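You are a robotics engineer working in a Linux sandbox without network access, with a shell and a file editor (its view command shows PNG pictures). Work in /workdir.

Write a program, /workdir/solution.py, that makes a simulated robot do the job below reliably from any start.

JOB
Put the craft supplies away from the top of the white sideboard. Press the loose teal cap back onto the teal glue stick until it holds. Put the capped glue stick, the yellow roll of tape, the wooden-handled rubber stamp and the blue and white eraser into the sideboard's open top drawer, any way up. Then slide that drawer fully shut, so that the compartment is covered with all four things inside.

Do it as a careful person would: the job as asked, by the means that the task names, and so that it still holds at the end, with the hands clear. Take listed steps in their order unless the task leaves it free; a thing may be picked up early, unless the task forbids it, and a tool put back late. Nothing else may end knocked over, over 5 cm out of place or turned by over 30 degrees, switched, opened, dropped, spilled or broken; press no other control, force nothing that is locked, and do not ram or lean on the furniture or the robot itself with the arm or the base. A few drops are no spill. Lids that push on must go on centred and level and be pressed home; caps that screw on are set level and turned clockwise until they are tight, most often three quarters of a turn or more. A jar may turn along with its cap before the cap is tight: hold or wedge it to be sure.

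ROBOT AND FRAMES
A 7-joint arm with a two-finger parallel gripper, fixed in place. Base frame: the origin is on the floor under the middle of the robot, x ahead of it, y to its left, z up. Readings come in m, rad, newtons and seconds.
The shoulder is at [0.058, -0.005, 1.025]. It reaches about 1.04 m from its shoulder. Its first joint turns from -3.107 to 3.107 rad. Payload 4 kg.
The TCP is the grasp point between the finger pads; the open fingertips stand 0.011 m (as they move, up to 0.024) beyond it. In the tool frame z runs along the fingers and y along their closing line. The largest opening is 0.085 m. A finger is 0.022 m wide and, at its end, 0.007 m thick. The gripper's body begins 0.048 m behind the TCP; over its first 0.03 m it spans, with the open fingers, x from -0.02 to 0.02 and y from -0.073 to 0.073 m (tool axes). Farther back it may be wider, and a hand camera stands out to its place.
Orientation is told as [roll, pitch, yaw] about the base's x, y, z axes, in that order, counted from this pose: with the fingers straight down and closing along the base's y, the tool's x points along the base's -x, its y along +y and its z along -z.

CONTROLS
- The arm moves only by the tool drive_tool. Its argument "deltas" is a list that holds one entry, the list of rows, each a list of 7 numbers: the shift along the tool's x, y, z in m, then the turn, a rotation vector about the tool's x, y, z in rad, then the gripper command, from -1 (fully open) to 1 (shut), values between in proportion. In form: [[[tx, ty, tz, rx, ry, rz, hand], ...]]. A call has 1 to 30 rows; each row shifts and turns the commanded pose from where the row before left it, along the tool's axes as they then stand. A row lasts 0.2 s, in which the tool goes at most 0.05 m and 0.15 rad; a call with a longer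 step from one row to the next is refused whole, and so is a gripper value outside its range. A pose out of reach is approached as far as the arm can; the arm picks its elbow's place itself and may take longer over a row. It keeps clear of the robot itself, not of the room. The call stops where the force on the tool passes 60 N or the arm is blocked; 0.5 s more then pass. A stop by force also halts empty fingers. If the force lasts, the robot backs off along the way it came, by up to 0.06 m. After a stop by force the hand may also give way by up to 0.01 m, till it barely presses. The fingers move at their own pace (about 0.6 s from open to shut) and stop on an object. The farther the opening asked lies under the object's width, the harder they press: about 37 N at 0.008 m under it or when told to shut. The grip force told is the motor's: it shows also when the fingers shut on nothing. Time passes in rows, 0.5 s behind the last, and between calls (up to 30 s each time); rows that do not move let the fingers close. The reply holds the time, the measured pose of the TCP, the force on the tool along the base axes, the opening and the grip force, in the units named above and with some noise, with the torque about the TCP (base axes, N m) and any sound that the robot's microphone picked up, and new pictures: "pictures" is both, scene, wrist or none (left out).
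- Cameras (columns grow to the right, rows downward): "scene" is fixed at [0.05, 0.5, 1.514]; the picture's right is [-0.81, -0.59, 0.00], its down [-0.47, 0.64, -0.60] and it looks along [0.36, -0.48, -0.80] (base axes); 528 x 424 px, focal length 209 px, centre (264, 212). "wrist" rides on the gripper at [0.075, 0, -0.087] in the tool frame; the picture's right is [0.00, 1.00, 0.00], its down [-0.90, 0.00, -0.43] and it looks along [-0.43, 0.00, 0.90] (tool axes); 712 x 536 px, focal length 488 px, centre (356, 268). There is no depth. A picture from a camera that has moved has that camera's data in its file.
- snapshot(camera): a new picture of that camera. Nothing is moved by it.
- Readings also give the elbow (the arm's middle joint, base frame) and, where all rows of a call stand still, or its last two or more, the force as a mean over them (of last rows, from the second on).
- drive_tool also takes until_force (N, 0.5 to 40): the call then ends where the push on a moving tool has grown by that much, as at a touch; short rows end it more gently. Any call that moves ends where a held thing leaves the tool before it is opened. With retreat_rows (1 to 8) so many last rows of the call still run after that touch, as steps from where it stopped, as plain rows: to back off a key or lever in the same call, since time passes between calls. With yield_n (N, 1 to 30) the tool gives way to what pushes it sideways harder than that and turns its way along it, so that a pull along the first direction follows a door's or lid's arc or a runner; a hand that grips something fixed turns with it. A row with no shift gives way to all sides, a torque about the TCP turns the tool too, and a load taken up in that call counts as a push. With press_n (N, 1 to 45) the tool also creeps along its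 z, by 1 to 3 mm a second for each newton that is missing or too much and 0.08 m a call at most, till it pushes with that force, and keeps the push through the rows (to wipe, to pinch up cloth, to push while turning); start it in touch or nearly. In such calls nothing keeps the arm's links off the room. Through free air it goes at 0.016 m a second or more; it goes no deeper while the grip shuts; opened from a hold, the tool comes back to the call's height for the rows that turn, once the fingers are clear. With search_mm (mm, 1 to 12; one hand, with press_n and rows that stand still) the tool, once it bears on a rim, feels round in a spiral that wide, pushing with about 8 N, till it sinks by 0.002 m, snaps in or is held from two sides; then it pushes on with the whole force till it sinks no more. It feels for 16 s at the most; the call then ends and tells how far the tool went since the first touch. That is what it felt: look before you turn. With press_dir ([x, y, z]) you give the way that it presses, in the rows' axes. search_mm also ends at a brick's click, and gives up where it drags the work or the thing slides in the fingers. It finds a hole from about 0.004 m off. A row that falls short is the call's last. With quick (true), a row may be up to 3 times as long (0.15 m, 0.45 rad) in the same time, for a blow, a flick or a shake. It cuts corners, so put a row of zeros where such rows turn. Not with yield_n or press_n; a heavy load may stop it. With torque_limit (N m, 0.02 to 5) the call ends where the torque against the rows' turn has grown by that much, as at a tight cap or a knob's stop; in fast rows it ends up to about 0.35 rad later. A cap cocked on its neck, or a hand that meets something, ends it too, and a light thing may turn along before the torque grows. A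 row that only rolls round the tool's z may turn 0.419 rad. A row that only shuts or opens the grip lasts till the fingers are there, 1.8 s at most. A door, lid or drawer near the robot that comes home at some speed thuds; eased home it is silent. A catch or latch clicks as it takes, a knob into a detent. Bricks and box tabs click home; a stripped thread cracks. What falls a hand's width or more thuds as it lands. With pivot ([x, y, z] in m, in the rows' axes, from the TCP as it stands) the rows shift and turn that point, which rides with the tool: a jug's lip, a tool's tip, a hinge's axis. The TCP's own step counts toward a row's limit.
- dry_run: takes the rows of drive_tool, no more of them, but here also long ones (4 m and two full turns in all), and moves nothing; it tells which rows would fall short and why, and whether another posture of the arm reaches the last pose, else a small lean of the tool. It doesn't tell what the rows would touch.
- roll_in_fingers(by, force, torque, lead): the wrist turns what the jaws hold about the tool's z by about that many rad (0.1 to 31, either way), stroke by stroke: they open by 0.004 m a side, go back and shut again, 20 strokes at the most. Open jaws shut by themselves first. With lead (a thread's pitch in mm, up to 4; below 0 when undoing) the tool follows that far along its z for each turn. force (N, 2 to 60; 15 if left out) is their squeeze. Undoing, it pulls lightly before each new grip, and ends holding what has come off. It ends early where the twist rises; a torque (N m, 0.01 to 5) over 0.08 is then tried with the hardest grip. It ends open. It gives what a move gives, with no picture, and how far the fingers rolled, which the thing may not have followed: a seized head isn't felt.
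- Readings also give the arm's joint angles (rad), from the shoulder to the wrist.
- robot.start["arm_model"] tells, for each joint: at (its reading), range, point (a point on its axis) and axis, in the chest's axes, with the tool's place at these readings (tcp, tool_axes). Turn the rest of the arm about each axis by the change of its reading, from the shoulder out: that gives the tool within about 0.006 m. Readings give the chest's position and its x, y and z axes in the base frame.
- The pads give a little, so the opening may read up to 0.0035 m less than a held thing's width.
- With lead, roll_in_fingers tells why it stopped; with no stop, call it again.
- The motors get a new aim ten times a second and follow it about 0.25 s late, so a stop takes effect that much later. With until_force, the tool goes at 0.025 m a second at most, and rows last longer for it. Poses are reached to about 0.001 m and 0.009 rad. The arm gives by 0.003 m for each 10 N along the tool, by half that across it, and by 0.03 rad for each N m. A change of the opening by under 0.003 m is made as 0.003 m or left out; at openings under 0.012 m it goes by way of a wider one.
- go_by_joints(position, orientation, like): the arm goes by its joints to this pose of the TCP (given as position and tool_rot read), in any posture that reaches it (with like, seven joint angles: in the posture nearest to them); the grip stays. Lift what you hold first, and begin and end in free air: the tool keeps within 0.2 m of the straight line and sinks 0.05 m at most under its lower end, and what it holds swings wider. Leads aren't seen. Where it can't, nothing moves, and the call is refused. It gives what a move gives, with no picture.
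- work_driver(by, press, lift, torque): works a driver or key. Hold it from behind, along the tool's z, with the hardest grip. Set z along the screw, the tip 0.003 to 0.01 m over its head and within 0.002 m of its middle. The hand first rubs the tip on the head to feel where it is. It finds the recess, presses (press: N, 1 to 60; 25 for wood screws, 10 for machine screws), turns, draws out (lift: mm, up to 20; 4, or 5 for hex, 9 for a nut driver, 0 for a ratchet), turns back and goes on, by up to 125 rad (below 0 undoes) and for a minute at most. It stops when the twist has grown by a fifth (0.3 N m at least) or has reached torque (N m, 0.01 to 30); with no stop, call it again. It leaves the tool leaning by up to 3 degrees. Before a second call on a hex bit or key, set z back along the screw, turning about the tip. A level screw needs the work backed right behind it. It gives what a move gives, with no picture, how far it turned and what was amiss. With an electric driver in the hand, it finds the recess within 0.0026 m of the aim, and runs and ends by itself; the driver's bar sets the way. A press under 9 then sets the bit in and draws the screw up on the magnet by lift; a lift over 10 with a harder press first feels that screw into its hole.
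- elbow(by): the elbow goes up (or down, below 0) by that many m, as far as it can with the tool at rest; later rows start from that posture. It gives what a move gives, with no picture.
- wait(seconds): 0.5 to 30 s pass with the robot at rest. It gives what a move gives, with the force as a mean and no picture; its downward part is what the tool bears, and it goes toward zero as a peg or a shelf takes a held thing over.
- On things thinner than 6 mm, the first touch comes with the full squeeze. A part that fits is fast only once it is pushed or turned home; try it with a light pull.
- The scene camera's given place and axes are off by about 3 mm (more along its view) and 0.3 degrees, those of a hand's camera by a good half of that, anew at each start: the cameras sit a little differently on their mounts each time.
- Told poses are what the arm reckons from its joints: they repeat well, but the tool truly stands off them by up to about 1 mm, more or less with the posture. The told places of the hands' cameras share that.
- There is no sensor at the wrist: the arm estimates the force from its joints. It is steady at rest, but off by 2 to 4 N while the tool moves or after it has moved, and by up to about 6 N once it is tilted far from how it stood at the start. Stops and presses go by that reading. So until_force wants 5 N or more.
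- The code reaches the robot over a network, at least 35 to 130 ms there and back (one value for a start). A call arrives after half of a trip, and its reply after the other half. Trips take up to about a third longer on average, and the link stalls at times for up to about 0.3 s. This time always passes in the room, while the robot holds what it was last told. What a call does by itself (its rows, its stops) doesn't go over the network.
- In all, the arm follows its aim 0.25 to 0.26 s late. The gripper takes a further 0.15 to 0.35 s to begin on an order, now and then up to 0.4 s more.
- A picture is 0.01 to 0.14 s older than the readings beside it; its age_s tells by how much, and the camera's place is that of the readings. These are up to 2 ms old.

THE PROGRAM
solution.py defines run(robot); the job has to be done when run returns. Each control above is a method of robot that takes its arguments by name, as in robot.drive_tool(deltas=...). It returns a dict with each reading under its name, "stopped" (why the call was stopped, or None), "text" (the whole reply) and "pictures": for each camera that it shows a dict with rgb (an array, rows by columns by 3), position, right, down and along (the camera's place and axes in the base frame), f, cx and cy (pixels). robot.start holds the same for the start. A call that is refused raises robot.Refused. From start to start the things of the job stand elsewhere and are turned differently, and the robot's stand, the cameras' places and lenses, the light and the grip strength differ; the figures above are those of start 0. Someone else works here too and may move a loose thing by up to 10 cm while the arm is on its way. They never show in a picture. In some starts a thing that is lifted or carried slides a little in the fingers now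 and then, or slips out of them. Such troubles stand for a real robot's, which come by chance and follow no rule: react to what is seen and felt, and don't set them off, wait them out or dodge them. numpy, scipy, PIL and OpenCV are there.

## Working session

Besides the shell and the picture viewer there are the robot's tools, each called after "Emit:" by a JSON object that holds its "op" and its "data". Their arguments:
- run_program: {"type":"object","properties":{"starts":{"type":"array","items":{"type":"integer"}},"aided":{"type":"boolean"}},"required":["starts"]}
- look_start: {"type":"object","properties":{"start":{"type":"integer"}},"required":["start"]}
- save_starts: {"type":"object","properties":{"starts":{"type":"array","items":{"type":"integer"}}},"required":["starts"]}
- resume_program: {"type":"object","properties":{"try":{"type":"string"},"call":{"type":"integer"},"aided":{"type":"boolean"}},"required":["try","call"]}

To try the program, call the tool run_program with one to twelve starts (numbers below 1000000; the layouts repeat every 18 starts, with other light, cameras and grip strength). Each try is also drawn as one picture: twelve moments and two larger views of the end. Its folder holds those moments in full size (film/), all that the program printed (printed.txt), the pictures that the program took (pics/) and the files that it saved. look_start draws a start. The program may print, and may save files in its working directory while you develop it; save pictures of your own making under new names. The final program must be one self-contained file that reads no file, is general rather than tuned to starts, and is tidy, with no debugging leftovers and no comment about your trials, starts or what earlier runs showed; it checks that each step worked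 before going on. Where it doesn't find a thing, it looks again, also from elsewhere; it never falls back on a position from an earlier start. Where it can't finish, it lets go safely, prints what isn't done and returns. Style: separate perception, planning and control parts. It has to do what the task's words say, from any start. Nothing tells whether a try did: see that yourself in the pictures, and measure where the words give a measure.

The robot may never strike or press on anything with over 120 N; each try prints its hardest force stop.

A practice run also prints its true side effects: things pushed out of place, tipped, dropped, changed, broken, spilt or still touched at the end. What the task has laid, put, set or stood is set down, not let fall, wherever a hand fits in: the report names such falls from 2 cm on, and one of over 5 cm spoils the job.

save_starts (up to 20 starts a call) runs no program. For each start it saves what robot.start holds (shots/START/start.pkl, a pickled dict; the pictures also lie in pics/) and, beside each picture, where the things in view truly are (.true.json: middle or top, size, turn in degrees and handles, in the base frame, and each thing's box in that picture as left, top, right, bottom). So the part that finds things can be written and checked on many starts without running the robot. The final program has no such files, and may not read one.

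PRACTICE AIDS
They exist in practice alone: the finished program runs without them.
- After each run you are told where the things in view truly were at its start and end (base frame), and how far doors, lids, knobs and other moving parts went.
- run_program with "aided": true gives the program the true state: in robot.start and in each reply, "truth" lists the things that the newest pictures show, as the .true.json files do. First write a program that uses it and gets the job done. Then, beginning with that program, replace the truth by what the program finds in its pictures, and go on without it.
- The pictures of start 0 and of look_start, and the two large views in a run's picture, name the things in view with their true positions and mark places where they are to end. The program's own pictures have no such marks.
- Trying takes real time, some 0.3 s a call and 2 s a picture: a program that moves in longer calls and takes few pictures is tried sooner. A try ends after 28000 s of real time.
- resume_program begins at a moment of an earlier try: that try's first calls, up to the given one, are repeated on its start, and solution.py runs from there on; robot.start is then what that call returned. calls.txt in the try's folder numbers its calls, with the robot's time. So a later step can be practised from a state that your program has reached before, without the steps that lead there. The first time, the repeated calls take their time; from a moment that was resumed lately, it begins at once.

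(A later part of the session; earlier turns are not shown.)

```bash
cd /workdir && sed -n 70,165p src/g_plan.py; cat src/h_arm.py
```

```text
                return np.inf
            folded, stretched = ramp(stretch, np.array(EASY_REACH), np.array(WRIST_REACH))
            worst = max(worst, 0.25 * swing ** 2 + folded + 1.5 * stretched + 2 * self.near_mast(pose))
        return worst

    def drawn_in(self, pose):
        """The pose, moved toward the shoulder on its level until it is within easy reach."""
        x, y, z = self.wrist(pose)
        share = np.sqrt(max(EASY_REACH[1] ** 2 - z ** 2, 0.01)) / np.hypot(x, y)
        return pose.shifted(min(share - 1, 0.0) * np.array([x, y, 0.0]))

    def between(self, start, goal, step, swing=None):
        """Poses along a straight line; the hand turns the way that keeps its wrist off its limit."""
        first, last = attitude_angles(start.R), attitude_angles(goal.R)
        bearing = self.bearing(start.p)
        first[0] = bearing + (self.swing(start) if swing is None else swing)
        last[0] = bearing + wrap(self.bearing(goal.p) - bearing) + self.swing(goal)
        turning = np.abs(last - first).sum() / min(3.5 * step + 0.02, 0.135)
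        count = max(1, int(np.ceil(max(np.linalg.norm(goal.p - start.p) / step, turning))))
        return [Pose(start.p + (goal.p - start.p) * share, attitude(*(first + (last - first) * share)))
                for share in np.arange(1, count + 1) / count]

    def through(self, stops, step):
        return [pose for a, b in zip(stops, stops[1:]) for pose in self.between(a, b, step)]


class Surroundings:
    """Everything that the hand has to keep clear of."""

    def __init__(self, board, clutter, things):
        self.board, self.clutter, self.things = board, clutter, things
        front, foot, (rail, rail_top) = board.panel, board.PANEL_FOOT, board.RAIL
        self.body = [((0, -board.HALF_LENGTH, board.PANEL_TOP - 0.002), (board.DEPTH, board.HALF_LENGTH, board.TOP)),
                     ((0, -board.HALF_LENGTH, 0), (board.DEPTH, -board.HALF_FLOOR, board.TOP)),
                     ((0, board.HALF_FLOOR, 0), (board.DEPTH, board.HALF_LENGTH, board.TOP))]
        self.drawer = [((front, -board.HALF_PANEL, foot), (front + 0.03, board.HALF_PANEL, board.PANEL_TOP)),
                       ((front, board.HALF_FLOOR, foot), (0, rail + 0.01, rail_top + 0.01)),
                       ((front, -rail - 0.01, foot), (0, -board.HALF_FLOOR, rail_top + 0.01))]
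        # Lamps, jars and the like stand along the back of the top and at its ends, and may overhang.
        self.unseen = [((0.36, -1, 0), (1, 1, 1.1)), ((0, -1, 1.0), (1, -0.54, 1.3)), ((0, 0.4, 0), (1, 1, 1.1))]

    def without(self, *things):
        return Surroundings(self.board, self.clutter, [thing for thing in self.things if thing not in things])

    def way_out(self, pose, points):
        """The shift that takes points of the tool frame out from under the top; zero if they are free to rise."""
        deepest = self.board.frame.inner(pose.outer(points))[:, 0].max()
        under = pose.p[2] < self.board.TOP - 0.05 and deepest > -0.012
        return -float(under) * max(deepest + 0.025, 0.045) * self.board.frame.R[:, 0]

    def way_up(self, pose, least):
        """Poses straight above one, to over the top's level and by a least rise."""
        rise = max(self.board.TOP + 0.03 - pose.p[2], least)
        return [pose.shifted(UP * height) for height in np.arange(0.002, rise + 0.02, 0.02)]

    def crowding(self, poses, points, spare=None):
        """0 where points of the tool frame keep a good gap along these poses; about 10 at a touch."""
        def closeness(distances, gap):
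            return max(0.0, 1 - float(distances.min()) / gap) ** 2

        world = np.vstack([pose.outer(points) for pose in poses])
        local = self.board.frame.inner(world)
        lift = [0, 0, 0.025 if local[:, 2].min() > self.board.TOP - 0.004 else 0.0]
        cost = 10 * max(closeness(box_distance(local + lift, *box), 0.025) for box in self.body)
        cost += sum(10 * closeness(box_distance(local, *box), 0.025) for box in self.drawer)
        cost += sum(2 * closeness(box_distance(local, *box), 0.04) for box in self.unseen)
        high = world[:, 2] > self.board.TOP + 0.055
        cost += sum(4 * closeness(clutter.distance(world) + 0.008 * high, 0.02) for clutter in self.clutter)
        for thing in self.things:
            near = world[np.abs(world - thing.middle).max(1) < 0.08]
            if thing is not spare and len(near):
                cost += 10 * closeness(thing.distance(near), 0.016)
        return cost


def cheapest(choices, more_cost, count=6):
    """The best few of (cost, choice) pairs, once a dearer, never negative cost is added."""
    best = []
    for cost, choice in sorted(choices, key=lambda pair: pair[0]):
        if cost == np.inf or len(best) == count and cost >= best[-1][0]:
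            break
        best = sorted(best + [(cost + more_cost(choice), choice)], key=lambda pair: pair[0])[:count]
    return [choice for cost, choice in best if cost < np.inf]


@dataclass
class Grasp:
    pose: Pose
    width: float
    opening: float
    hover: Pose             # from where the hand comes
    crowding: float = 0.0


def grasp_pose(point, level, yaw, pitch, grip):
    """The tool pose whose pads hold a point well without touching the surface below."""


# ======================================================================================
# Control
# ======================================================================================

class Stopped(Trouble):
    """A move did not, or would not, run to its end."""


class FellShort(Stopped):
    """The arm could not get to a pose, though it met nothing."""


class Arm:
    """Drives the tool through poses, and keeps track of the pose that it was last told."""
    FAST, CAREFUL, SLOW = 0.04, 0.022, 0.008    # step of one row
    AFTER_BUMP = 0.012                          # the longest step once the arm has run into something
    GIVE = 0.0013                               # how far the aim runs ahead of a blocked tool for each newton
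    AT_REST = np.diag([-1.0, 1.0, -1.0])        # the tool axes from which readings count
    SHORT = "the arm fell short of a pose"

    def __init__(self, robot):
        self.robot, self.reading = robot, robot.start
        self.aim, self.asked, self.longest_step = self.pose, WIDE_OPEN, self.FAST
        self.reach = Reach(np.add(robot.start["chest position"], robot.start["arm_model"]["point"][1]))
        self.mount = self.pose.inverse() @ self.view().camera

    @property
    def pose(self):
        turned = Rotation.from_euler("xyz", self.reading["tool_rot"]).as_matrix()
        return Pose(np.array(self.reading["position"], float), turned @ self.AT_REST)

    @property
    def width(self):
        return float(self.reading["grip_width"])

    @property
    def heard(self):
        return str(self.reading.get("heard") or "")

    @property
    def lost_hold(self):
        return "left the tool" in (self.reading["stopped"] or "")

    @property
    def twisted(self):
        """Whether a joint that rolls has wound toward its end."""
        return bool((np.abs(self.reading["joint angles"][2::2]) > [1.7, 1.6, 2.3]).any())

    def near(self, pose, distance, angle):
        miss = self.pose.inverse() @ pose
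        return np.linalg.norm(miss.p) < distance and Rotation.from_matrix(miss.R).magnitude() < angle

    def view(self, held=None, covered=True):
        """The newest wrist picture, with the fingers and what they hold marked as in the way."""
        covers = [corners(*box) for box in finger_boxes(self.width)] if covered else []
        covers += [held.pose.outer(held.kind.points)] if held else []
        return View(self.reading["pictures"]["wrist"], [self.pose.outer(body) for body in covers])

    def scene_view(self):
        """The newest scene picture, with the arm marked as in the way."""
        joints = [self.reach.shoulder - 0.3 * UP, self.reach.shoulder, np.array(self.reading["elbow"]),
                  self.pose.outer([0, 0, -HAND_LENGTH]), self.pose.p]
        girth = corners([-0.055] * 3, [0.055] * 3)
        links = [np.vstack([a + girth, b + girth]) for a, b in zip(joints, joints[1:])]
        return View(self.reading["pictures"]["scene"], links)

    def rows(self, poses):
        hand = float(np.clip(1 - 2 * self.asked / WIDE_OPEN, -1, 1))
        steps = [before.inverse() @ after for before, after in zip([self.aim] + poses, poses)]
        return [[*step.p.tolist(), *Rotation.from_matrix(step.R).as_rotvec().tolist(), hand] for step in steps]

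    def drive(self, poses, rest=0, pictures="none", **limits):
        """Goes through the poses and rests for some rows. Tells why it did not get there, if so."""
        poses = poses + [poses[-1] if poses else self.aim] * rest
        while poses:
            batch, poses = poses[:30], poses[30:]
            try:
                self.reading = self.robot.drive_tool(deltas=[self.rows(batch)],
                                                     pictures="none" if poses else pictures, **limits)
            except self.robot.Refused as refusal:
                raise Stopped(f"a move was refused ({refusal})") from refusal
            if self.reading["stopped"] or not self.near(batch[-1], 0.02, 0.12):
                self.aim = self.pose
                return self.reading["stopped"] or self.SHORT
            self.aim = batch[-1]
        return None

    def go(self, *stops, step=FAST, pictures="none"):
        """Goes through free air by straight lines, and makes sure that it has arrived."""
        for _ in range(3):
            why = self.drive(self.reach.through([self.aim, *stops], min(step, self.longest_step)), 2, pictures)
            if why == self.SHORT:
                raise FellShort(why)
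            if why:
                self.longest_step = self.AFTER_BUMP if "force" in why else self.longest_step
                raise Stopped(why)
            if self.near(stops[-1], 0.003, 0.02):
                return
            self.aim, stops = self.pose, stops[-1:]
        if not self.near(stops[-1], 0.008, 0.06):
            raise FellShort(self.SHORT)

    def swing_to(self, goal):
        """Goes to a pose high in free air, ending with the elbow up and the wrist in mid range."""
        angles = Rotation.from_matrix(goal.R @ self.AT_REST).as_euler("xyz")
        try:
            self.reading = self.robot.go_by_joints(position=goal.p.tolist(), orientation=angles.tolist(),
                                                   like=[self.reach.bearing(goal.p), 0.2, 0.0, 1.6, 0.0, 0.9, 0.0])
        except self.robot.Refused:
            return False
        self.aim = self.pose
        return self.near(goal, 0.02, 0.12)

    def raise_elbow(self):
        """Brings the elbow back on top if it has swung aside."""
        wrist = self.reach.wrist(self.pose)
        aside = np.cross(UP, wrist) @ (self.reading["elbow"] - self.reach.shoulder) / np.hypot(*wrist[:2])
        if abs(aside) > 0.09:
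            with contextlib.suppress(self.robot.Refused):
                self.reading = self.robot.elbow(by=0.25)

    def look(self, held=None):
        why = self.drive([], 1, "wrist")
        if why:
            raise Stopped(why)
        return self.view(held=held)

    def can_do(self, stops):
        """Whether the arm could go through these poses."""
        way = self.reach.through([self.aim, *stops], 0.05)
        way = way[::-max(1, int(np.ceil(len(way) / 28)))][::-1]
        try:
            return not self.robot.dry_run(deltas=[self.rows(way)]).get("would fall short")
        except self.robot.Refused:
            return False

    def set_fingers(self, opening):
        self.asked = opening
        self.drive([], 5)

    def shift(self, by):
        """Moves slowly by a shift, close to other things."""
        return self.drive(self.reach.between(self.aim, self.aim.shifted(by), self.SLOW))

    def feel(self, by, force):
        """Moves slowly by a shift until something resists. Tells whether something did."""
        return bool(self.drive(self.reach.between(self.aim, self.aim.shifted(by), 0.005), until_force=force))

    def thread(self, legs, point):
        """Leads a point of the tool frame along (poses, gain) legs. After each leg that share of the miss
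        is taken off the following ones. Tells whether nothing held the point up."""
        bias = np.zeros(3)
        for poses, gain in legs:
            if self.drive([pose.shifted(-bias) for pose in poses], 2):
                return False
            miss = self.pose.outer(point) - poses[-1].outer(point)
            if gain < 1 and miss[2] > 0.0018:
                return False
            bias += gain * miss
        return True
```

```bash
cd /workdir && cat tr.sh drops.py x_res.py src/z_dev.py; ls runs | tail -30; python drops.py 056 10 17 | head -80
```

```text
#!/bin/bash
# condensed trace: tr.sh RUN [from] [count]
grep -vE "fit_rims|^=find <(tape|stamp|eraser)|^=find None|^>locate|^=locate|^>choose_grasp|^=plan_grasps|^>refresh|^=can_do True|^>unwind|^>lower|^=plan_set|^=stand_up" runs/$1/trace.txt | grep -vE "^  #" | sed -E 's/, /,/g' | uniq | cut -c1-${4:-170} | tail -n +${2:-1} | head -${3:-60}
import sys,glob,re
for d in sorted(glob.glob(f'runs/{sys.argv[1]}_start*')):
    if len(sys.argv)>2 and d.split('start')[1] not in sys.argv[2:]: continue
    L=open(d+'/trace.txt').read().split('\n'); print('==',d); on=0
    for i,l in enumerate(L):
        if l.startswith('note DROP') or l.startswith('!') and not L[i-1].startswith('!'): print(l[:150]); on=1
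        elif on and l.startswith(('=locate','=study','>inspect','>survey','>take','>check_d','>shut','=choose','=neighbour_in_way <')): print('   ',l[:130])
        elif on and l.startswith('=plan_grasps') and L[i-1].startswith('=locate'): print('   ',l[:90])
        elif on and l.startswith('>set_down'): on=0

_run3=run
class _Fresh:
    def __init__(s,r):
        s._r=r; s.Refused=r.Refused; s.start=dict(r.start); s.start.update(r.drive_tool(deltas=[[[0,0,0,0,0,0,-1]]],pictures='both'))
    def __getattr__(s,n): return getattr(s._r,n)
_init=Job.__init__
def _init2(self,robot):
    _init(self,robot); self.astray|=set(_ASTRAY); self.capped=_CAPPED
Job.__init__=_init2
def run(robot): _run3(_Fresh(robot))


# ---- development logging ----
import pickle as _pickle, sys as _sys, time as _time, traceback as _tb
np.set_printoptions(suppress=True,linewidth=200,precision=4)
_NAMES=('glue stick cap','glue stick','washi tape roll','rubber stamp','eraser'); _LOG=[]; _F=open('trace.txt','w'); _STATE={'n':0}
def _say(*a): print(*a,file=_F,flush=True)
def _short(x):
    if isinstance(x,Thing): return f"<{x.kind.name} {np.round(x.middle,4).tolist()} up{x.pose.R[2,2]:.2f} L{x.likeness:.2f}{' RISE%.3f'%x.rise if x.rise else ''}>"
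    if isinstance(x,Kind): return x.name
    if isinstance(x,Pose): return f"<{np.round(x.p,4).tolist()} {np.round(attitude_angles(x.R),2).tolist()}>"
    if isinstance(x,Sideboard): return f"<board {np.round(x.numbers,3).tolist()}>"
    if isinstance(x,Grasp): return f"<grasp {_short(x.pose)} {x.width} {x.opening:.3f} cr{x.crowding:.1f}>"
    if isinstance(x,(tuple,list)): return '['+' '.join(_short(y) for y in x[:2])+(' ..' if len(x)>2 else '')+']'
    if isinstance(x,np.ndarray): return str(np.round(x,4).tolist()) if x.size<7 else 'arr'
    if isinstance(x,(float,np.floating)): return f"{x:.4g}"
    if isinstance(x,(str,int,bool,np.bool_)) or x is None: return str(x)
    return '_'
def _traced(f,name,args=True):
    def g(*a,**k):
        if args: _say(f">{name}",' '.join(_short(x) for x in a))
        try: r=f(*a,**k)
        except Exception as e: _say(f"!{name} {type(e).__name__} {e}"); raise
        if r is not None or not args: _say(f"={name}",_short(r))
        return r
    return g
for _n in ('find','fit_sideboard','fit_rims','plan_grasps','plan_set_downs','fit_held_cap','neck_rim','plan_stick_views','settle_depth','neighbour_in_way','stick_by_rims'):
    if _n in globals(): globals()[_n]=_traced(globals()[_n],_n,False)
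for _n,_f in list(vars(Job).items()):
    if callable(_f) and not _n.startswith('_') and _n not in ('in_drawer','undone','viewpoint','route','check_hold','look_from','persist','travel','move','in_hand','find_near','sure_of','back_out','unwind'): setattr(Job,_n,_traced(_f,_n))
_match=match
def match(view,kind,pose):
    r=_match(view,kind,pose)
    if _sys._getframe(1).f_code.co_name=='take': _say('=match',_short(r))
    return r
_drive=Arm.thread
def _thread(self,legs,point):
    r=_drive(self,legs,point); _say('note thread',r,np.round((self.pose.outer(point)-legs[-1][0][-1].outer(point))*1e3,1)); return r
Arm.thread=_thread
Arm.can_do=_traced(Arm.can_do,'can_do',False)
class _Robot:
    def __init__(s,r): s._r=r; s.start=r.start; s.Refused=r.Refused; _LOG.append(('start',r.start))
    def __getattr__(s,n):
        def f(**k):
            r=getattr(s._r,n)(**k); _STATE['n']+=1
            if n=='dry_run':
                if r.get('would fall short'): _say('  dry',r['text'][:200].replace('\n',' '))
            elif 'position' in r:
                _say(f"  #{_STATE['n']} {n if n!='drive_tool' else len(k['deltas'][0])} t{r['time']} p{r['position']} w{r['grip_width']} F{r.get('mean force',r['wrist_force'])} q{np.round(r['joint angles'],1).tolist()}",*[f"{a}={b}" for a,b in k.items() if a not in('deltas','pictures')],('STOP:'+r['stopped'].split(':',1)[-1][:70]) if r['stopped'] else '',('HEARD:'+str(r['heard'])) if r.get('heard') else '',f"g{r['grasp_force']}",f"PIC{len(_LOG)}" if r.get('pictures') else '')
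                extra=[l for l in r['text'].split('\n') if not l.startswith(('time','position','tool_rot','wrist_force','mean force','torque','grip_w','grasp_f','joint','elbow','chest','heard','picture','scene','wrist'))]
                if extra and not (r['stopped'] and extra==[r['stopped']]): _say('  TEXT',' | '.join(extra)[:260])
            for t in r.get('truth',[]):
                if t['name'] in _NAMES and r.get('pictures'):
                    old=_STATE.get(t['name']); _STATE[t['name']]=t
                    if old and np.linalg.norm(np.subtract(old['centre'],t['centre']))>.003 and np.linalg.norm(np.subtract(t['centre'],r['position']))>.05: _say('  TRUTH',t['name'],old['centre'],'->',t['centre'],'tilt',t['tilt'])
            if r.get('pictures'): _LOG.append((_STATE['n'],r))
            return r
        return f
_run=run
def run(robot):
    try: _run(_Robot(robot))
    except Exception: _say(_tb.format_exc()); print(_tb.format_exc()[-400:])
    finally: _pickle.dump(_LOG,open('log.pkl','wb'))
052_start185
052_start186
052_start187
052_start188
052_start189
052_start190
052_start195
052_start197
052_start199
053_start195
053_start199
054_start199
055_start0
055_start1
055_start2
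055_start3
055_start4
055_start5
055_start6
055_start7
055_start8
056_start10
056_start11
056_start12
056_start13
056_start14
056_start15
056_start16
056_start17
056_start9
== runs/056_start10
note DROP cap  [0.1518, 0.0799, 0.9037]
!measure_fit Trouble the cap slipped out of the fingers
    >survey _ 0
    =study <cap [-0.0462, 0.891, 0.812] up-1.00 L0.88>
    =locate <cap [-0.0462, 0.891, 0.812] up-1.00 L0.88>
    =locate <cap [-0.0462, 0.891, 0.812] up-1.00 L0.88>
    =plan_grasps [<grasp <[-0.0447, 0.8825, 0.8278] [1.75, 0.75, -0.0]> 0.026 0.052 cr0.7> <gr
    >take _ cap _
    =locate <cap [-0.0462, 0.891, 0.812] up-1.00 L0.88>
    =choose_grasp <grasp <[-0.0447, 0.8825, 0.8278] [1.75, 0.75, -0.0]> 0.026 0.052 cr0.7>
    =choose_grasp <grasp <[-0.0448, 0.8828, 0.8278] [1.75, 0.75, -0.0]> 0.026 0.052 cr0.7>
!stand_up Trouble the cap would not stand up
    =locate <cap [-0.0222, 0.8022, 0.8119] up-1.00 L0.00>
    =study <cap [-0.0196, 0.8039, 0.812] up-1.00 L0.88>
    =locate <cap [-0.0196, 0.8039, 0.812] up-1.00 L0.88>
    =plan_grasps [<grasp <[-0.0149, 0.7983, 0.8289] [2.27, 0.55, -0.0]> 0.026 0.052 cr0.0> <gr
    >take _ cap _
    =locate <cap [-0.0196, 0.8039, 0.812] up-1.00 L0.88>
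    =choose_grasp <grasp <[-0.0149, 0.7983, 0.8289] [2.27, 0.55, -0.0]> 0.026 0.052 cr0.0>
    =choose_grasp <grasp <[-0.0165, 0.7981, 0.8289] [2.27, 0.55, -0.0]> 0.026 0.052 cr0.0>
!stand_up Trouble the cap would not stand up
    =locate <cap [-0.0226, 0.8021, 0.812] up-1.00 L0.00>
    =study <cap [-0.0198, 0.8037, 0.812] up-1.00 L0.88>
    =locate <cap [-0.0198, 0.8037, 0.812] up-1.00 L0.88>
    =plan_grasps [<grasp <[-0.0151, 0.7981, 0.8289] [2.27, 0.55, -0.0]> 0.026 0.052 cr0.0> <gr
    >take _ cap _
    =locate <cap [-0.0198, 0.8037, 0.812] up-1.00 L0.88>
    =choose_grasp <grasp <[-0.0151, 0.7981, 0.8289] [2.27, 0.55, -0.0]> 0.026 0.052 cr0.0>
    =choose_grasp <grasp <[-0.017, 0.7978, 0.8289] [2.27, 0.55, -0.0]> 0.026 0.052 cr0.0>
!stand_up Trouble the cap would not stand up
    =locate <cap [-0.022, 0.8023, 0.8119] up-1.00 L0.00>
    =study <cap [-0.0195, 0.8036, 0.812] up-1.00 L0.88>
    =locate <cap [-0.0195, 0.8036, 0.812] up-1.00 L0.88>
    =plan_grasps [<grasp <[-0.0148, 0.798, 0.8289] [2.27, 0.55, -0.0]> 0.026 0.052 cr0.0> <gra
    >take _ cap _
    =locate <cap [-0.0195, 0.8036, 0.812] up-1.00 L0.88>
    =choose_grasp <grasp <[-0.0148, 0.798, 0.8289] [2.27, 0.55, -0.0]> 0.026 0.052 cr0.0>
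    =choose_grasp <grasp <[-0.0162, 0.7978, 0.8289] [2.27, 0.55, -0.0]> 0.026 0.052 cr0.0>
!stand_up Trouble the cap would not stand up
    =locate <cap [-0.0222, 0.8021, 0.8119] up-1.00 L0.00>
    =study <cap [-0.0198, 0.8034, 0.812] up-1.00 L0.88>
    =locate <cap [-0.0198, 0.8034, 0.812] up-1.00 L0.88>
    =plan_grasps [<grasp <[-0.0151, 0.7978, 0.8289] [2.27, 0.55, -0.0]> 0.026 0.052 cr0.0> <gr
    >take _ cap _
    =locate <cap [-0.0198, 0.8034, 0.812] up-1.00 L0.88>
    =choose_grasp <grasp <[-0.0151, 0.7978, 0.8289] [2.27, 0.55, -0.0]> 0.026 0.052 cr0.0>
    =choose_grasp <grasp <[-0.016, 0.7977, 0.8289] [2.27, 0.55, -0.0]> 0.026 0.052 cr0.0>
!stand_up Trouble the cap would not stand up
    =locate <cap [-0.0219, 0.8028, 0.8122] up-1.00 L0.00>
    =study <cap [-0.0193, 0.8033, 0.812] up-1.00 L0.88>
    =locate <cap [-0.0193, 0.8033, 0.812] up-1.00 L0.88>
    =plan_grasps [<grasp <[-0.0146, 0.7977, 0.8289] [2.27, 0.55, -0.0]> 0.026 0.052 cr0.0> <gr
    >take _ cap _
    =locate <cap [-0.0193, 0.8033, 0.812] up-1.00 L0.88>
    =choose_grasp <grasp <[-0.0146, 0.7977, 0.8289] [2.27, 0.55, -0.0]> 0.026 0.052 cr0.0>
    =choose_grasp <grasp <[-0.0161, 0.7973, 0.8289] [2.27, 0.55, -0.0]> 0.026 0.052 cr0.0>
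!stand_up Trouble the cap would not stand up
    =locate <cap [-0.0221, 0.801, 0.8119] up-1.00 L0.00>
    =study <cap [-0.0199, 0.8024, 0.812] up-1.00 L0.87>
    =locate <cap [-0.0199, 0.8024, 0.812] up-1.00 L0.87>
    =plan_grasps [<grasp <[-0.0152, 0.7968, 0.8289] [2.27, 0.55, -0.0]> 0.026 0.052 cr0.0> <gr
    >take _ cap _
    =locate <cap [-0.0199, 0.8024, 0.812] up-1.00 L0.87>
    =choose_grasp <grasp <[-0.0152, 0.7968, 0.8289] [2.27, 0.55, -0.0]> 0.026 0.052 cr0.0>
    =choose_grasp <grasp <[-0.0161, 0.7966, 0.8289] [2.27, 0.55, -0.0]> 0.026 0.052 cr0.0>
!stand_up Trouble the cap would not stand up
== runs/056_start17
note DROP stamp  [0.0777, -0.2677, 0.9004]
!set_down Trouble the stamp slipped out of the fingers
    >survey _ 0
    =locate <cap [0.1416, -0.7296, 0.812] up1.00 L0.82>
    =locate <open glue stick [0.2044, -0.6965, 0.8418] up1.00 L0.72>
    =locate <cap [0.1416, -0.7296, 0.812] up1.00 L0.82>
    =plan_grasps [<grasp <[0.1359, -0.7249, 0.829] [-0.7, 0.45, -0.0]> 0.026 0.052 cr0.0> <gra
    >take _ cap _
    =locate <cap [0.1416, -0.7296, 0.812] up1.00 L0.82>
    =choose_grasp <grasp <[0.1359, -0.7249, 0.829] [-0.7, 0.45, -0.0]> 0.026 0.052 cr0.0>
    =choose_grasp <grasp <[0.1355, -0.7249, 0.829] [-0.7, 0.45, -0.0]> 0.026 0.052 cr0.0>
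note DROP cap onto eraser [0.159, -0.2002, 0.8327]Exception ignored on flushing sys.stdout:
BrokenPipeError: [Errno 32] Broken pipe
```

```bash
cd /workdir && cat pv.py && grep -nE "^=fit_sideboard|^=plan_set_downs|^>set_down|dry|^=can_do False" runs/056_start10/trace.txt | head -30 | cut -c1-220; ls runs/056_start10 runs/056_start10/pics | head -40
```

```text
from dev import *
import json
MOUNT=None
def pic(run,n,cam='wrist'):
    f=f'/workdir/runs/{run}/pics/{n:03d}_{cam}'
    j=json.load(open(f+'.json')); j['rgb']=cv2.imread(f+'.png')[...,::-1]; return j
def nums(run): return [int(f[-13:-10]) for f in sorted(glob.glob(f'/workdir/runs/{run}/pics/*_wrist.png'))]
_R=np.array([[0,1,0],[-0.9,0,-0.43],[-0.43,0,0.9]]).T; _R/=np.linalg.norm(_R,axis=0)
MOUNT=Pose(np.array([0.075,0,-0.087]),_R)
def pview(run,n,w=0.085):
    j=pic(run,n); cam=Pose(np.array(j['position']),np.array([j[a] for a in ('right','down','along')]).T); t=cam@MOUNT.inverse()
    return View(j,[t.outer(corners(*b)) for b in finger_boxes(w)])
def pboard(run):
    N=nums(run); vs=[pview(run,n) for n in N[1:5]]
    return max((fit_sideboard(vs,g) for g in guess_sideboard([View(pic(run,0,'scene'))]+vs)[:3]),key=lambda f:f[1])[0]
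def cover_top(v,board):
    v.cover(board.frame.outer(corners((0, -0.4, board.TOP), (0.3, 0.4, board.TOP)))); return v
5:=fit_sideboard [<board [1.571, -0.636, 0.128, 0.274]> 0.636]
6:=fit_sideboard [<board [1.571, -0.641, 0.13, 0.279]> 0.5999]
7:=fit_sideboard [<board [1.571, -0.636, 0.128, 0.274]> 0.6358]
13:=fit_sideboard [<board [1.571, -0.641, 0.13, 0.279]> 0.6381]
173:>set_down _ [[[0.4892, 0.6813, 0.8] 11.38] [[0.4592, 0.6813, 0.8] 3.297] ..] [-1.224 -1.109 ..] _
174:=plan_set_downs [<[-0.0465, 0.8533, 0.8283] [2.09, 0.75, 0.0]> <[-0.0446, 0.8247, 0.8283] [2.36, 0.75, 0.0]> ..]
226:>set_down _ [[[0.4892, 0.6813, 0.8] 11.35] [[0.4592, 0.6813, 0.8] 3.264] ..] [-1.224 -1.109 ..] _
227:=plan_set_downs [<[-0.0439, 0.824, 0.8284] [2.36, 0.75, 0.0]> <[-0.046, 0.8524, 0.8284] [2.09, 0.75, 0.0]> ..]
281:>set_down _ [[[0.4892, 0.6813, 0.8] 11.32] [[0.4592, 0.6813, 0.8] 3.238] ..] [-1.224 -1.109 ..] _
282:=plan_set_downs [<[-0.0166, 0.7937, 0.8276] [2.09, 0.65, 0.0]> <[-0.0449, 0.795, 0.8276] [2.36, 0.65, -0.0]> ..]
334:>set_down _ [[[0.4892, 0.6813, 0.8] 11.22] [[0.4592, 0.6813, 0.8] 3.136] ..] [-1.109 0] _
335:=plan_set_downs [<[-0.0163, 0.7965, 0.8292] [2.36, 0.55, 0.0]> <[0.0124, 0.7655, 0.8292] [2.09, 0.55, 0.0]> ..]
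386:>set_down _ [[[0.4892, 0.6813, 0.8] 11.23] [[0.4592, 0.6813, 0.8] 3.14] ..] [-1.109 0] _
387:=plan_set_downs [<[-0.0165, 0.7966, 0.8288] [2.36, 0.55, 0.0]> <[0.0122, 0.7657, 0.8288] [2.09, 0.55, 0.0]> ..]
438:>set_down _ [[[0.4892, 0.6813, 0.8] 11.22] [[0.4592, 0.6813, 0.8] 3.136] ..] [-1.109 0] _
439:=plan_set_downs [<[-0.0163, 0.7965, 0.8284] [2.36, 0.55, 0.0]> <[0.0124, 0.7655, 0.8284] [2.09, 0.55, 0.0]> ..]
490:>set_down _ [[[0.4892, 0.6813, 0.8] 11.22] [[0.4592, 0.6813, 0.8] 3.136] ..] [-1.109 0] _
491:=plan_set_downs [<[-0.0161, 0.7963, 0.8284] [2.36, 0.55, 0.0]> <[0.0125, 0.7652, 0.8284] [2.09, 0.55, 0.0]> ..]
542:>set_down _ [[[0.4892, 0.6813, 0.8] 11.22] [[0.4592, 0.6813, 0.8] 3.137] ..] [-1.109 0] _
543:=plan_set_downs [<[-0.0168, 0.797, 0.8293] [2.36, 0.55, 0.0]> <[0.012, 0.7661, 0.8293] [2.09, 0.55, 0.0]> ..]
604:>set_down _ [[[0.4892, 0.6813, 0.8] 11.23] [[0.4592, 0.6813, 0.8] 3.138] ..] [-1.109 0] _
605:=plan_set_downs [<[-0.0162, 0.7964, 0.8278] [2.36, 0.55, 0.0]> <[0.0124, 0.7654, 0.8278] [2.09, 0.55, 0.0]> ..]
656:>set_down _ [[[0.4892, 0.6813, 0.8] 11.22] [[0.4592, 0.6813, 0.8] 3.136] ..] [-1.109 0] _
657:=plan_set_downs [<[-0.0166, 0.7968, 0.8289] [2.36, 0.55, 0.0]> <[0.0121, 0.7658, 0.8289] [2.09, 0.55, 0.0]> ..]
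708:>set_down _ [[[0.4892, 0.6813, 0.8] 11.22] [[0.4592, 0.6813, 0.8] 3.137] ..] [-1.109 0] _
709:=plan_set_downs [<[-0.0163, 0.7964, 0.8292] [2.36, 0.55, 0.0]> <[0.0124, 0.7654, 0.8292] [2.09, 0.55, 0.0]> ..]
760:>set_down _ [[[0.4892, 0.6813, 0.8] 11.23] [[0.4592, 0.6813, 0.8] 3.141] ..] [-1.109 0] _
761:=plan_set_downs [<[-0.0171, 0.7972, 0.8289] [2.36, 0.55, 0.0]> <[0.0118, 0.7664, 0.8289] [2.09, 0.55, 0.0]> ..]
812:>set_down _ [[[0.4892, 0.6813, 0.8] 11.23] [[0.4592, 0.6813, 0.8] 3.138] ..] [-1.109 0] _
813:=plan_set_downs [<[-0.016, 0.7961, 0.8288] [2.36, 0.55, 0.0]> <[0.0126, 0.7651, 0.8288] [2.09, 0.55, 0.0]> ..]
runs/056_start10:
calls.txt
film
film.png
log.pkl
pics
printed.txt
solution.py
trace.txt

runs/056_start10/pics:
000_scene.json
000_scene.png
000_wrist.json
000_wrist.png
003_wrist.json
003_wrist.png
004_wrist.json
004_wrist.png
006_wrist.json
006_wrist.png
007_wrist.json
007_wrist.png
011_wrist.json
011_wrist.png
016_wrist.json
016_wrist.png
020_wrist.json
020_wrist.png
021_wrist.json
021_wrist.png
034_wrist.json
034_wrist.png
036_wrist.json
036_wrist.png
038_wrist.json
038_wrist.png
040_wrist.json
040_wrist.png
041_wrist.json
```

```bash
cd /workdir && cat src/c_view.py src/e_find.py
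```

```text
# ======================================================================================
# Perception
# ======================================================================================

# Colours as log(red/green), log(blue/green) against white: direction, tolerance on it,
# and the strength at which a pixel counts half.
COLOURS = {"teal": (2.92, 0.3, 0.18), "blue": (2.2, 0.25, 0.38),
           "yellow": (-1.35, 0.17, 0.38), "wood": (-0.93, 0.18, 0.27)}


def sample(image, pixels):
    """Bilinear values of an image at (column, row) positions."""
    pixels = np.clip(pixels, 0, np.array(image.shape[1::-1]) - 1.001)
    column, row = pixels.astype(int).T
    right, down = (pixels % 1).T.reshape(2, -1, *[1] * (image.ndim - 2))
    upper = image[row, column] * (1 - right) + image[row, column + 1] * right
    lower = image[row + 1, column] * (1 - right) + image[row + 1, column + 1] * right
    return upper * (1 - down) + lower * down


def fill_hull(image, pixels, value):
    hull = cv2.convexHull(np.round(np.clip(pixels, -4000, 4000) * 16).astype(np.int32))
    cv2.fillConvexPoly(image, hull, value, cv2.LINE_8, 4)


class View:
    """A picture with its camera. `covers` are convex bodies that stand in its way."""

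    def __init__(self, picture, covers=()):
        self.rgb = np.asarray(picture["rgb"], np.float32)
        self.camera = Pose(np.array(picture["position"], float),
                           np.array([picture[axis] for axis in ("right", "down", "along")], float).T)
        self.focal = float(picture["f"])
        self.centre = np.array([picture["cx"], picture["cy"]]) - 0.5
        self.size = np.array(self.rgb.shape[1::-1])
        self.clear = np.ones(self.rgb.shape[:2], np.uint8)
        for body in covers:
            fill_hull(self.clear, self.project(body), 0)
        self.clear = cv2.erode(self.clear, np.ones((9, 9), np.uint8))
        smooth = cv2.GaussianBlur(self.rgb, (0, 0), 0.8)
        logs = np.log(smooth + 6)
        chroma = logs[..., ::2] - logs[..., 1:2]
        light = smooth.mean(2)
        few, few_light = chroma[::4, ::4].reshape(-1, 2), light[::4, ::4].ravel()
        strength = np.linalg.norm(few, axis=1)
        white = strength <= max(0.3, np.percentile(strength, 10))
        white &= few_light >= np.percentile(few_light[white], 70)
        self.chroma = chroma - np.median(few[white], axis=0)
        self.light = light / np.median(few_light[white])
        self.blank = np.zeros_like(self.clear)
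        self._maps = {}

    def part(self, board, level):
        """What the view has of the top, or of the drawer: all across the top's front edge is marked as hidden."""
        of_top, pixels = level == board.TOP, np.indices(self.size).reshape(2, -1).T
        at_edge = board.frame.inner(self.at_level(pixels, board.TOP if of_top else board.PANEL_TOP))
        other = copy.copy(self)
        other.clear, other._maps = self.clear * ((at_edge[:, 0] > 0) == of_top).reshape(self.size).T, {}
        return other

    def without(self, things, margin=0.002):
        """The same view with these things blanked to plain white."""
        if not things:
            return self
        other = copy.copy(self)
        other.blank, other._maps = self.blank.copy(), {}
        for thing in things:
            for points, _ in thing.kind.parts:
                grown = thing.pose.outer(points)[:, None] + margin * np.vstack([np.eye(3), -np.eye(3)])
                fill_hull(other.blank, self.project(grown.reshape(-1, 3)), 1)
        other.chroma = self.chroma * (1 - other.blank[..., None])
        return other

    def project(self, points):
        local = self.camera.inner(points)
        return self.centre + self.focal * local[..., :2] / np.maximum(local[..., 2:], 0.005)

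    def rays(self, pixels):
        flat = (np.atleast_2d(pixels) - self.centre) / self.focal
        return np.c_[flat, np.ones(len(flat))] @ self.camera.R.T

    def at_level(self, pixels, level):
        rays = self.rays(pixels)
        return self.camera.p + rays * (level - self.camera.p[2]) / np.minimum(rays[:, 2:], -1e-3)

    def scale(self, point):
        """Pixels to the metre at a point."""
        return self.focal / max(self.camera.inner(point)[2], 0.02)

    def shows(self, points):
        pixels = self.project(np.atleast_2d(points))
        within = ((pixels >= 2) & (pixels < self.size - 3)).all(1)
        column, row = np.where(within[:, None], pixels, 0).astype(int).T
        return within & (self.clear[row, column] > 0)

    def outline(self, points, count=48):
        """Pixels along the outline of a convex body, and the outward normals there."""
        hull = cv2.convexHull(self.project(points).astype(np.float32))[:, 0]
        hull = np.vstack([hull, hull[:1]])
        run = np.r_[0, np.cumsum(np.linalg.norm(np.diff(hull, axis=0), axis=1))]
        pixels = np.column_stack([np.interp(np.arange(count) * run[-1] / count, run, side) for side in hull.T])
        normals = (np.roll(pixels, -1, 0) - np.roll(pixels, 1, 0))[:, ::-1] * [1, -1]
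        return pixels, normals / (np.linalg.norm(normals, axis=1, keepdims=True) + 1e-9)

    def colour(self, name):
        """How surely each pixel has that colour, from 0 to 1."""
        if name not in self._maps:
            direction, tolerance, half = COLOURS[name]
            off = np.abs(wrap(np.arctan2(self.chroma[..., 1], self.chroma[..., 0]) - direction))
            share = (ramp(np.linalg.norm(self.chroma, axis=2), 0.6 * half, 1.4 * half)
                     * ramp(off, 1.4 * tolerance, 0.8 * tolerance)).astype(np.float32)
            lettering = cv2.getStructuringElement(cv2.MORPH_ELLIPSE, (7, 7))
            self._maps[name] = cv2.morphologyEx(share, cv2.MORPH_CLOSE, lettering) * self.clear
        return self._maps[name]

    def busy(self):
        """1 where the picture has colour or sharp detail, 0 where it shows a plain white surface."""
        logs = np.log(cv2.GaussianBlur(self.light, (0, 0), 1.0) + 0.15)
        detail = np.abs(cv2.GaussianBlur(logs, (0, 0), 0.7) - cv2.GaussianBlur(logs, (0, 0), 3.0)) > 0.035
        coloured = np.linalg.norm(cv2.blur(self.chroma, (5, 5)), axis=2) > 0.24
        busy = ((detail | coloured) & (self.blank == 0)).astype(np.uint8)
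        busy = cv2.morphologyEx(busy, cv2.MORPH_CLOSE, np.ones((15, 15), np.uint8))
        return cv2.dilate(busy, np.ones((7, 7), np.uint8))

    def slopes(self, edge, pose, blur):
        """Slope of the log colours across an edge, for its left side, and which points are seen."""
        if blur not in self._maps:
            logs = np.log(cv2.GaussianBlur(self.rgb, (0, 0), blur) + 12)
            self._maps[blur] = np.stack(np.gradient(logs, axis=(1, 0)), axis=-1) * np.float32(blur)
        points = pose.outer(edge[0])
        pixels = self.project(points)
        along = self.project(points + 1e-4 * edge[1] @ pose.R.T) - pixels
        across = along[:, ::-1] * [1, -1] / (np.linalg.norm(along, axis=1, keepdims=True) + 1e-12)
        return np.einsum("nck,nk->nc", sample(self._maps[blur], pixels), across), self.shows(points)

    def sharpness(self, edge, pose, blur, half=0.02):
        """How plainly each point of an edge shows, from 0 to 1, and which points are seen."""
        slopes, seen = self.slopes(edge, pose, blur)
        strength = np.sqrt((slopes ** 2).mean(1))
        return strength / (strength + half) * seen, seen


LIKE_ENOUGH = {"teal": 0.48, "yellow": 0.58, "blue": 0.45, "wood": 0.65}
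WHITE_ENDS = {ERASER: 1, OPEN_STICK: 3}     # the part that tells a thing's two ends apart
ANY_RISE = (0.0, 0.01, 0.017, 0.025)        # for a thing that may have landed on something low


def match(view, kind, pose):
    """Overlap of a thing's drawn colour with the colour seen around it: (overlap, share in view).
    A part of a larger patch of that colour does not count."""
    spot = pose.outer(kind.spot)
    scale = view.scale(spot)
    shrink = max(1, int(scale / 1200))
    half = int((kind.span / 2 * 1.25 + 0.008) * scale / shrink)
    origin = np.round(view.project(spot)).astype(int) - half * shrink
    first = np.maximum(-(origin // shrink), 0)
    last = np.minimum((view.size - 1 - origin) // shrink + 1, 2 * half)
    if (last <= first).any():
        return 0.0, 0.0
    drawn = np.zeros((2 * half, 2 * half), np.uint8)
    bodies = [(pose.outer(points), coloured) for points, coloured in kind.parts]
    bodies.sort(key=lambda body: -np.linalg.norm(body[0].mean(0) - view.camera.p))
    for points, coloured in bodies:
        fill_hull(drawn, (view.project(points) - origin) / shrink, int(coloured))
    rim = 2 * max(2, round(0.006 * scale / shrink)) + 1
    around = cv2.dilate(drawn, np.ones((rim, rim), np.uint8))
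    inside = np.s_[first[1]:last[1], first[0]:last[0]]
    low, high = origin + first * shrink, origin + (last - 1) * shrink + 1
    window = np.s_[low[1]:high[1]:shrink, low[0]:high[0]:shrink]
    colour, visible = view.colour(kind.colour)[window], drawn[inside] & view.clear[window]
    both, area = float((colour * visible).sum()), int(visible.sum())
    spill = float((colour * around[inside]).sum()) - both
    apart = ramp(spill / (int((around[inside] & view.clear[window]).sum()) - area + 1), 0.7, 0.25)
    return apart * both / (area + spill + 1), area / (int(drawn.sum()) + 1)


def likeness(views, kind, pose):
    """From 0 to 1: how well the views that could show the thing do show it."""
    overlaps, weights = np.array([match(view, kind, pose) for view in views]).T
    if kind is OPEN_STICK:
        sight = np.array([view.camera.p - pose.outer(kind.spot) for view in views])
        slant = np.linalg.norm(np.cross(sight, pose.R[:, 2]), axis=1) / np.linalg.norm(sight, axis=1)
        weights = weights * ramp(slant, 0.15, 0.35)     # the label pales at a grazing angle
    return float(overlaps @ weights / max(weights.sum(), 0.8))


def colour_spots(views, kind, level):
    """Places at a level over which a view has a patch of the thing's colour and about its size."""
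    spots = []
    for view in views:
        scale = view.scale(view.at_level(view.centre, level)[0]) / 3
        small = cv2.resize(view.colour(kind.colour), None, fx=1 / 3, fy=1 / 3, interpolation=cv2.INTER_AREA)
        if kind is TAPE:
            hole = 2 * int(0.022 * scale) + 1
            small = cv2.morphologyEx(small, cv2.MORPH_CLOSE, cv2.getStructuringElement(cv2.MORPH_ELLIPSE, (hole, hole)))
        width = max(0.25 * kind.span * scale, 1.0)
        patch = cv2.GaussianBlur(small, (0, 0), width) - 0.8 * cv2.GaussianBlur(small, (0, 0), 2 * width)
        reach = 2 * int(width) + 1
        rows, columns = np.nonzero((patch >= cv2.dilate(patch, np.ones((reach, reach)))) & (patch > 0.04))
        spots += [(view, np.array([column, row]) * 3 + 1.0) for row, column in zip(rows, columns)]
    return spots


class Search:
    """Seeks the pose in which one kind of thing, resting at a level, best explains the views.
    A trial is (thing, stance, place), with the place as (x, y, yaw, rise)."""

    def __init__(self, views, kind, level, where):
        self.views, self.kind, self.level, self.where = views, kind, level, where
        self.spots = colour_spots(views, kind, level)

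    def trial(self, stance, place):
        x, y, yaw, rise = place
        pose = self.kind.resting(stance, x, y, yaw, self.level + rise)
        prior = bool(self.where(pose.outer(self.kind.spot))) * (0.92 if stance else 1.0) * (0.97 if rise else 1.0)
        return Thing(self.kind, pose, prior * likeness(self.views, self.kind, pose), rise), stance, np.array(place)

    @staticmethod
    def best(trials, count):
        return sorted(trials, key=lambda trial: -trial[0].likeness)[:count]

    def first_trials(self, stance, rise, offsets):
        kind, points, trials = self.kind, [], []
        height = kind.resting(stance, 0, 0, 0, self.level + rise).outer(kind.spot)[2]
        yaws = np.arange(0, kind.stances[stance][1] or 0.1, np.pi / 6)
        for (view, pixel), offset in itertools.product(self.spots, offsets):
            point = view.at_level(pixel, height)[0] + offset
            if self.where(point) and all(np.linalg.norm(point - other) > 0.008 for other in points):
                points.append(point)
                trials += self.best([self.trial(stance, (*point[:2], yaw, rise)) for yaw in yaws], 2)
        return trials

    def improved(self, trial, step):
        kind, stance = self.kind, trial[1]
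        moves = np.diag([step, step, 1.5 * step / max(kind.span / 2, 0.02), 0])[:3 if kind.stances[stance][1] else 2]
        for _ in range(4):
            before = trial
            for move in moves:
                others = (self.trial(stance, trial[2] + way) for way in (move, -move))
                trial = next((other for other in others if other[0].likeness > trial[0].likeness), trial)
            if trial is before:
                break
        return trial

    def narrowed(self, trials, *rounds):
        """Round by round, given as (count, step), keeps the best trials and improves them."""
        for count, step in rounds:
            trials = [self.improved(trial, step) for trial in self.best(trials, count)]
        return trials

    def run(self, rises, offsets):
        """Good trials, from starts at these offsets from the patches of the thing's colour."""
        trials = []
        for stance, rise in itertools.product(range(len(self.kind.stances)), rises):
            if stance or not rise or self.kind.high[2] < 0.05:      # a tall thing does not land upright on another
                trials += self.narrowed(self.first_trials(stance, rise, offsets), (5, 0.006), (2, 0.0025))
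        return self.narrowed(trials, (4, 0.0012), (2, 0.0005))


def find(views, kind, level, where, others=(), rises=(0.0,)):
    """The best match of a kind of thing that rests at a level, or by one of the rises over it; or None.
    `where` tells which points count; what the other things hide or explain is left out."""
    alike = [other for other in others if other.kind.colour == kind.colour and other.middle[2] > level]
    views = [view.without(alike) for view in views]
    search, enough = Search(views, kind, level, where), LIKE_ENOUGH[kind.colour]
    trials = search.run(rises, np.zeros((1, 3)))
    if all(thing.likeness < enough + 0.1 for thing, _, _ in trials):    # its patch may have run into a neighbour's
        trials += search.run(rises, ring(0.3 * kind.span, 0.0, 6))
    if all(thing.likeness < enough for thing, _, _ in trials):
        return None
    thing, stance, place = search.best(trials, 1)[0]
    if kind is CAP:
        return cap_stance(views, thing)
    if kind in WHITE_ENDS and kind.stances[stance][1]:
        both_ways = [thing, search.trial(stance, place + [0, 0, np.pi, 0])[0]]
        return max(both_ways, key=lambda way: white_end_score(views, way))
    return thing


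def white_end_score(views, thing):
    """How plainly the outline of a thing's white end shows."""
    points = thing.pose.outer(thing.kind.parts[WHITE_ENDS[thing.kind]][0])
    total = 0.0
    for view in views:
        hull = cv2.convexHull(view.project(points).astype(np.float32), returnPoints=False)[:, 0]
        sides = [(a, b) for a, b in zip(points[hull], points[np.roll(hull, 1)]) if np.linalg.norm(a - b) > 0.004]
        if sides:
            edge = joined(*(line(a, b, int(np.linalg.norm(a - b) / 0.002)) for a, b in sides))
            total += mean_sharpness([view], edge, Pose(np.zeros(3), np.eye(3)), 1.5)
    return total


def find_all(views, kinds, level, where, astray=()):
    """Those of the kinds that rest at a level; the ones gone astray may rest higher. Cap and stick
    are both teal, so each is sought apart from the other, in the order that explains more."""
    def in_order(order):
        things = []
        for kind in order:
            things += filter(None, [find(views, kind, level, where, things, ANY_RISE if kind in astray else (0.0,))])
        return things

    teal = [kind for kind in kinds if kind.colour == "teal"]
    pair = max(map(in_order, itertools.permutations(teal)), key=lambda things: sum(t.likeness for t in things))
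    return pair + in_order([kind for kind in kinds if kind not in teal])


class Clutter:
    """Whatever else stands on a plain surface: the cells that no view sees the surface through.
    Pictures from above tell little of heights, so all counts as low, but as tall behind `back`."""
    CELL, LOW_CELLS = 0.01, 4

    def __init__(self, views, board, low, high, things, back=np.inf):
        self.frame, self.low, self.high = board.frame, np.array(low), np.array(high)
        shape = np.round((self.high - self.low) / self.CELL).astype(int)
        grid = np.indices((*shape[:2], self.LOW_CELLS)).reshape(3, -1).T
        cells = self.frame.outer(self.low + (grid + 0.5) * self.CELL)
        free, seen = np.zeros((2, len(cells)), bool)
        for view in views:
            pixels = view.project(cells)
            behind = self.frame.inner(view.at_level(pixels, low[2]))
            useful = view.shows(cells) & ((behind > self.low) & (behind < self.high))[:, :2].all(1)
            if low[2] < board.TOP:
                useful &= ~board.over_top(view.at_level(pixels, board.TOP), -0.01)
            free |= useful & (sample(view.without(things, 0.008).busy(), pixels) < 0.5)
            seen |= useful
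        for thing in things:
            free |= thing.distance(cells) < 0.012
        filled = np.zeros(shape, bool)
        filled[..., :self.LOW_CELLS] = np.logical_and.accumulate((seen & ~free).reshape(*shape[:2], -1), axis=2)
        tall = self.low[0] + np.arange(shape[0]) * self.CELL > back
        filled[tall] = filled[tall][..., :1]
        self.gap = (distance_transform_edt(~filled) - 0.7) * self.CELL if filled.any() else np.ones(shape)

    @classmethod
    def on_top(cls, views, board, things):
        return cls(views, board, (0.012, -0.74, board.TOP), (0.442, 0.74, board.TOP + 0.22), things, back=0.28)

    @classmethod
    def in_drawer(cls, views, board):
        return cls(views, board, (board.panel + 0.03, -0.2, board.FLOOR), (0, 0.2, board.FLOOR + 0.07), [])

    def distance(self, points):
        local = self.frame.inner(points)
        within = np.clip(local, self.low + self.CELL / 2, self.high - self.CELL / 2)
        gap = map_coordinates(self.gap, ((within - self.low) / self.CELL - 0.5).T, order=1, mode="nearest")
        return gap + np.linalg.norm(local - within, axis=1)
```

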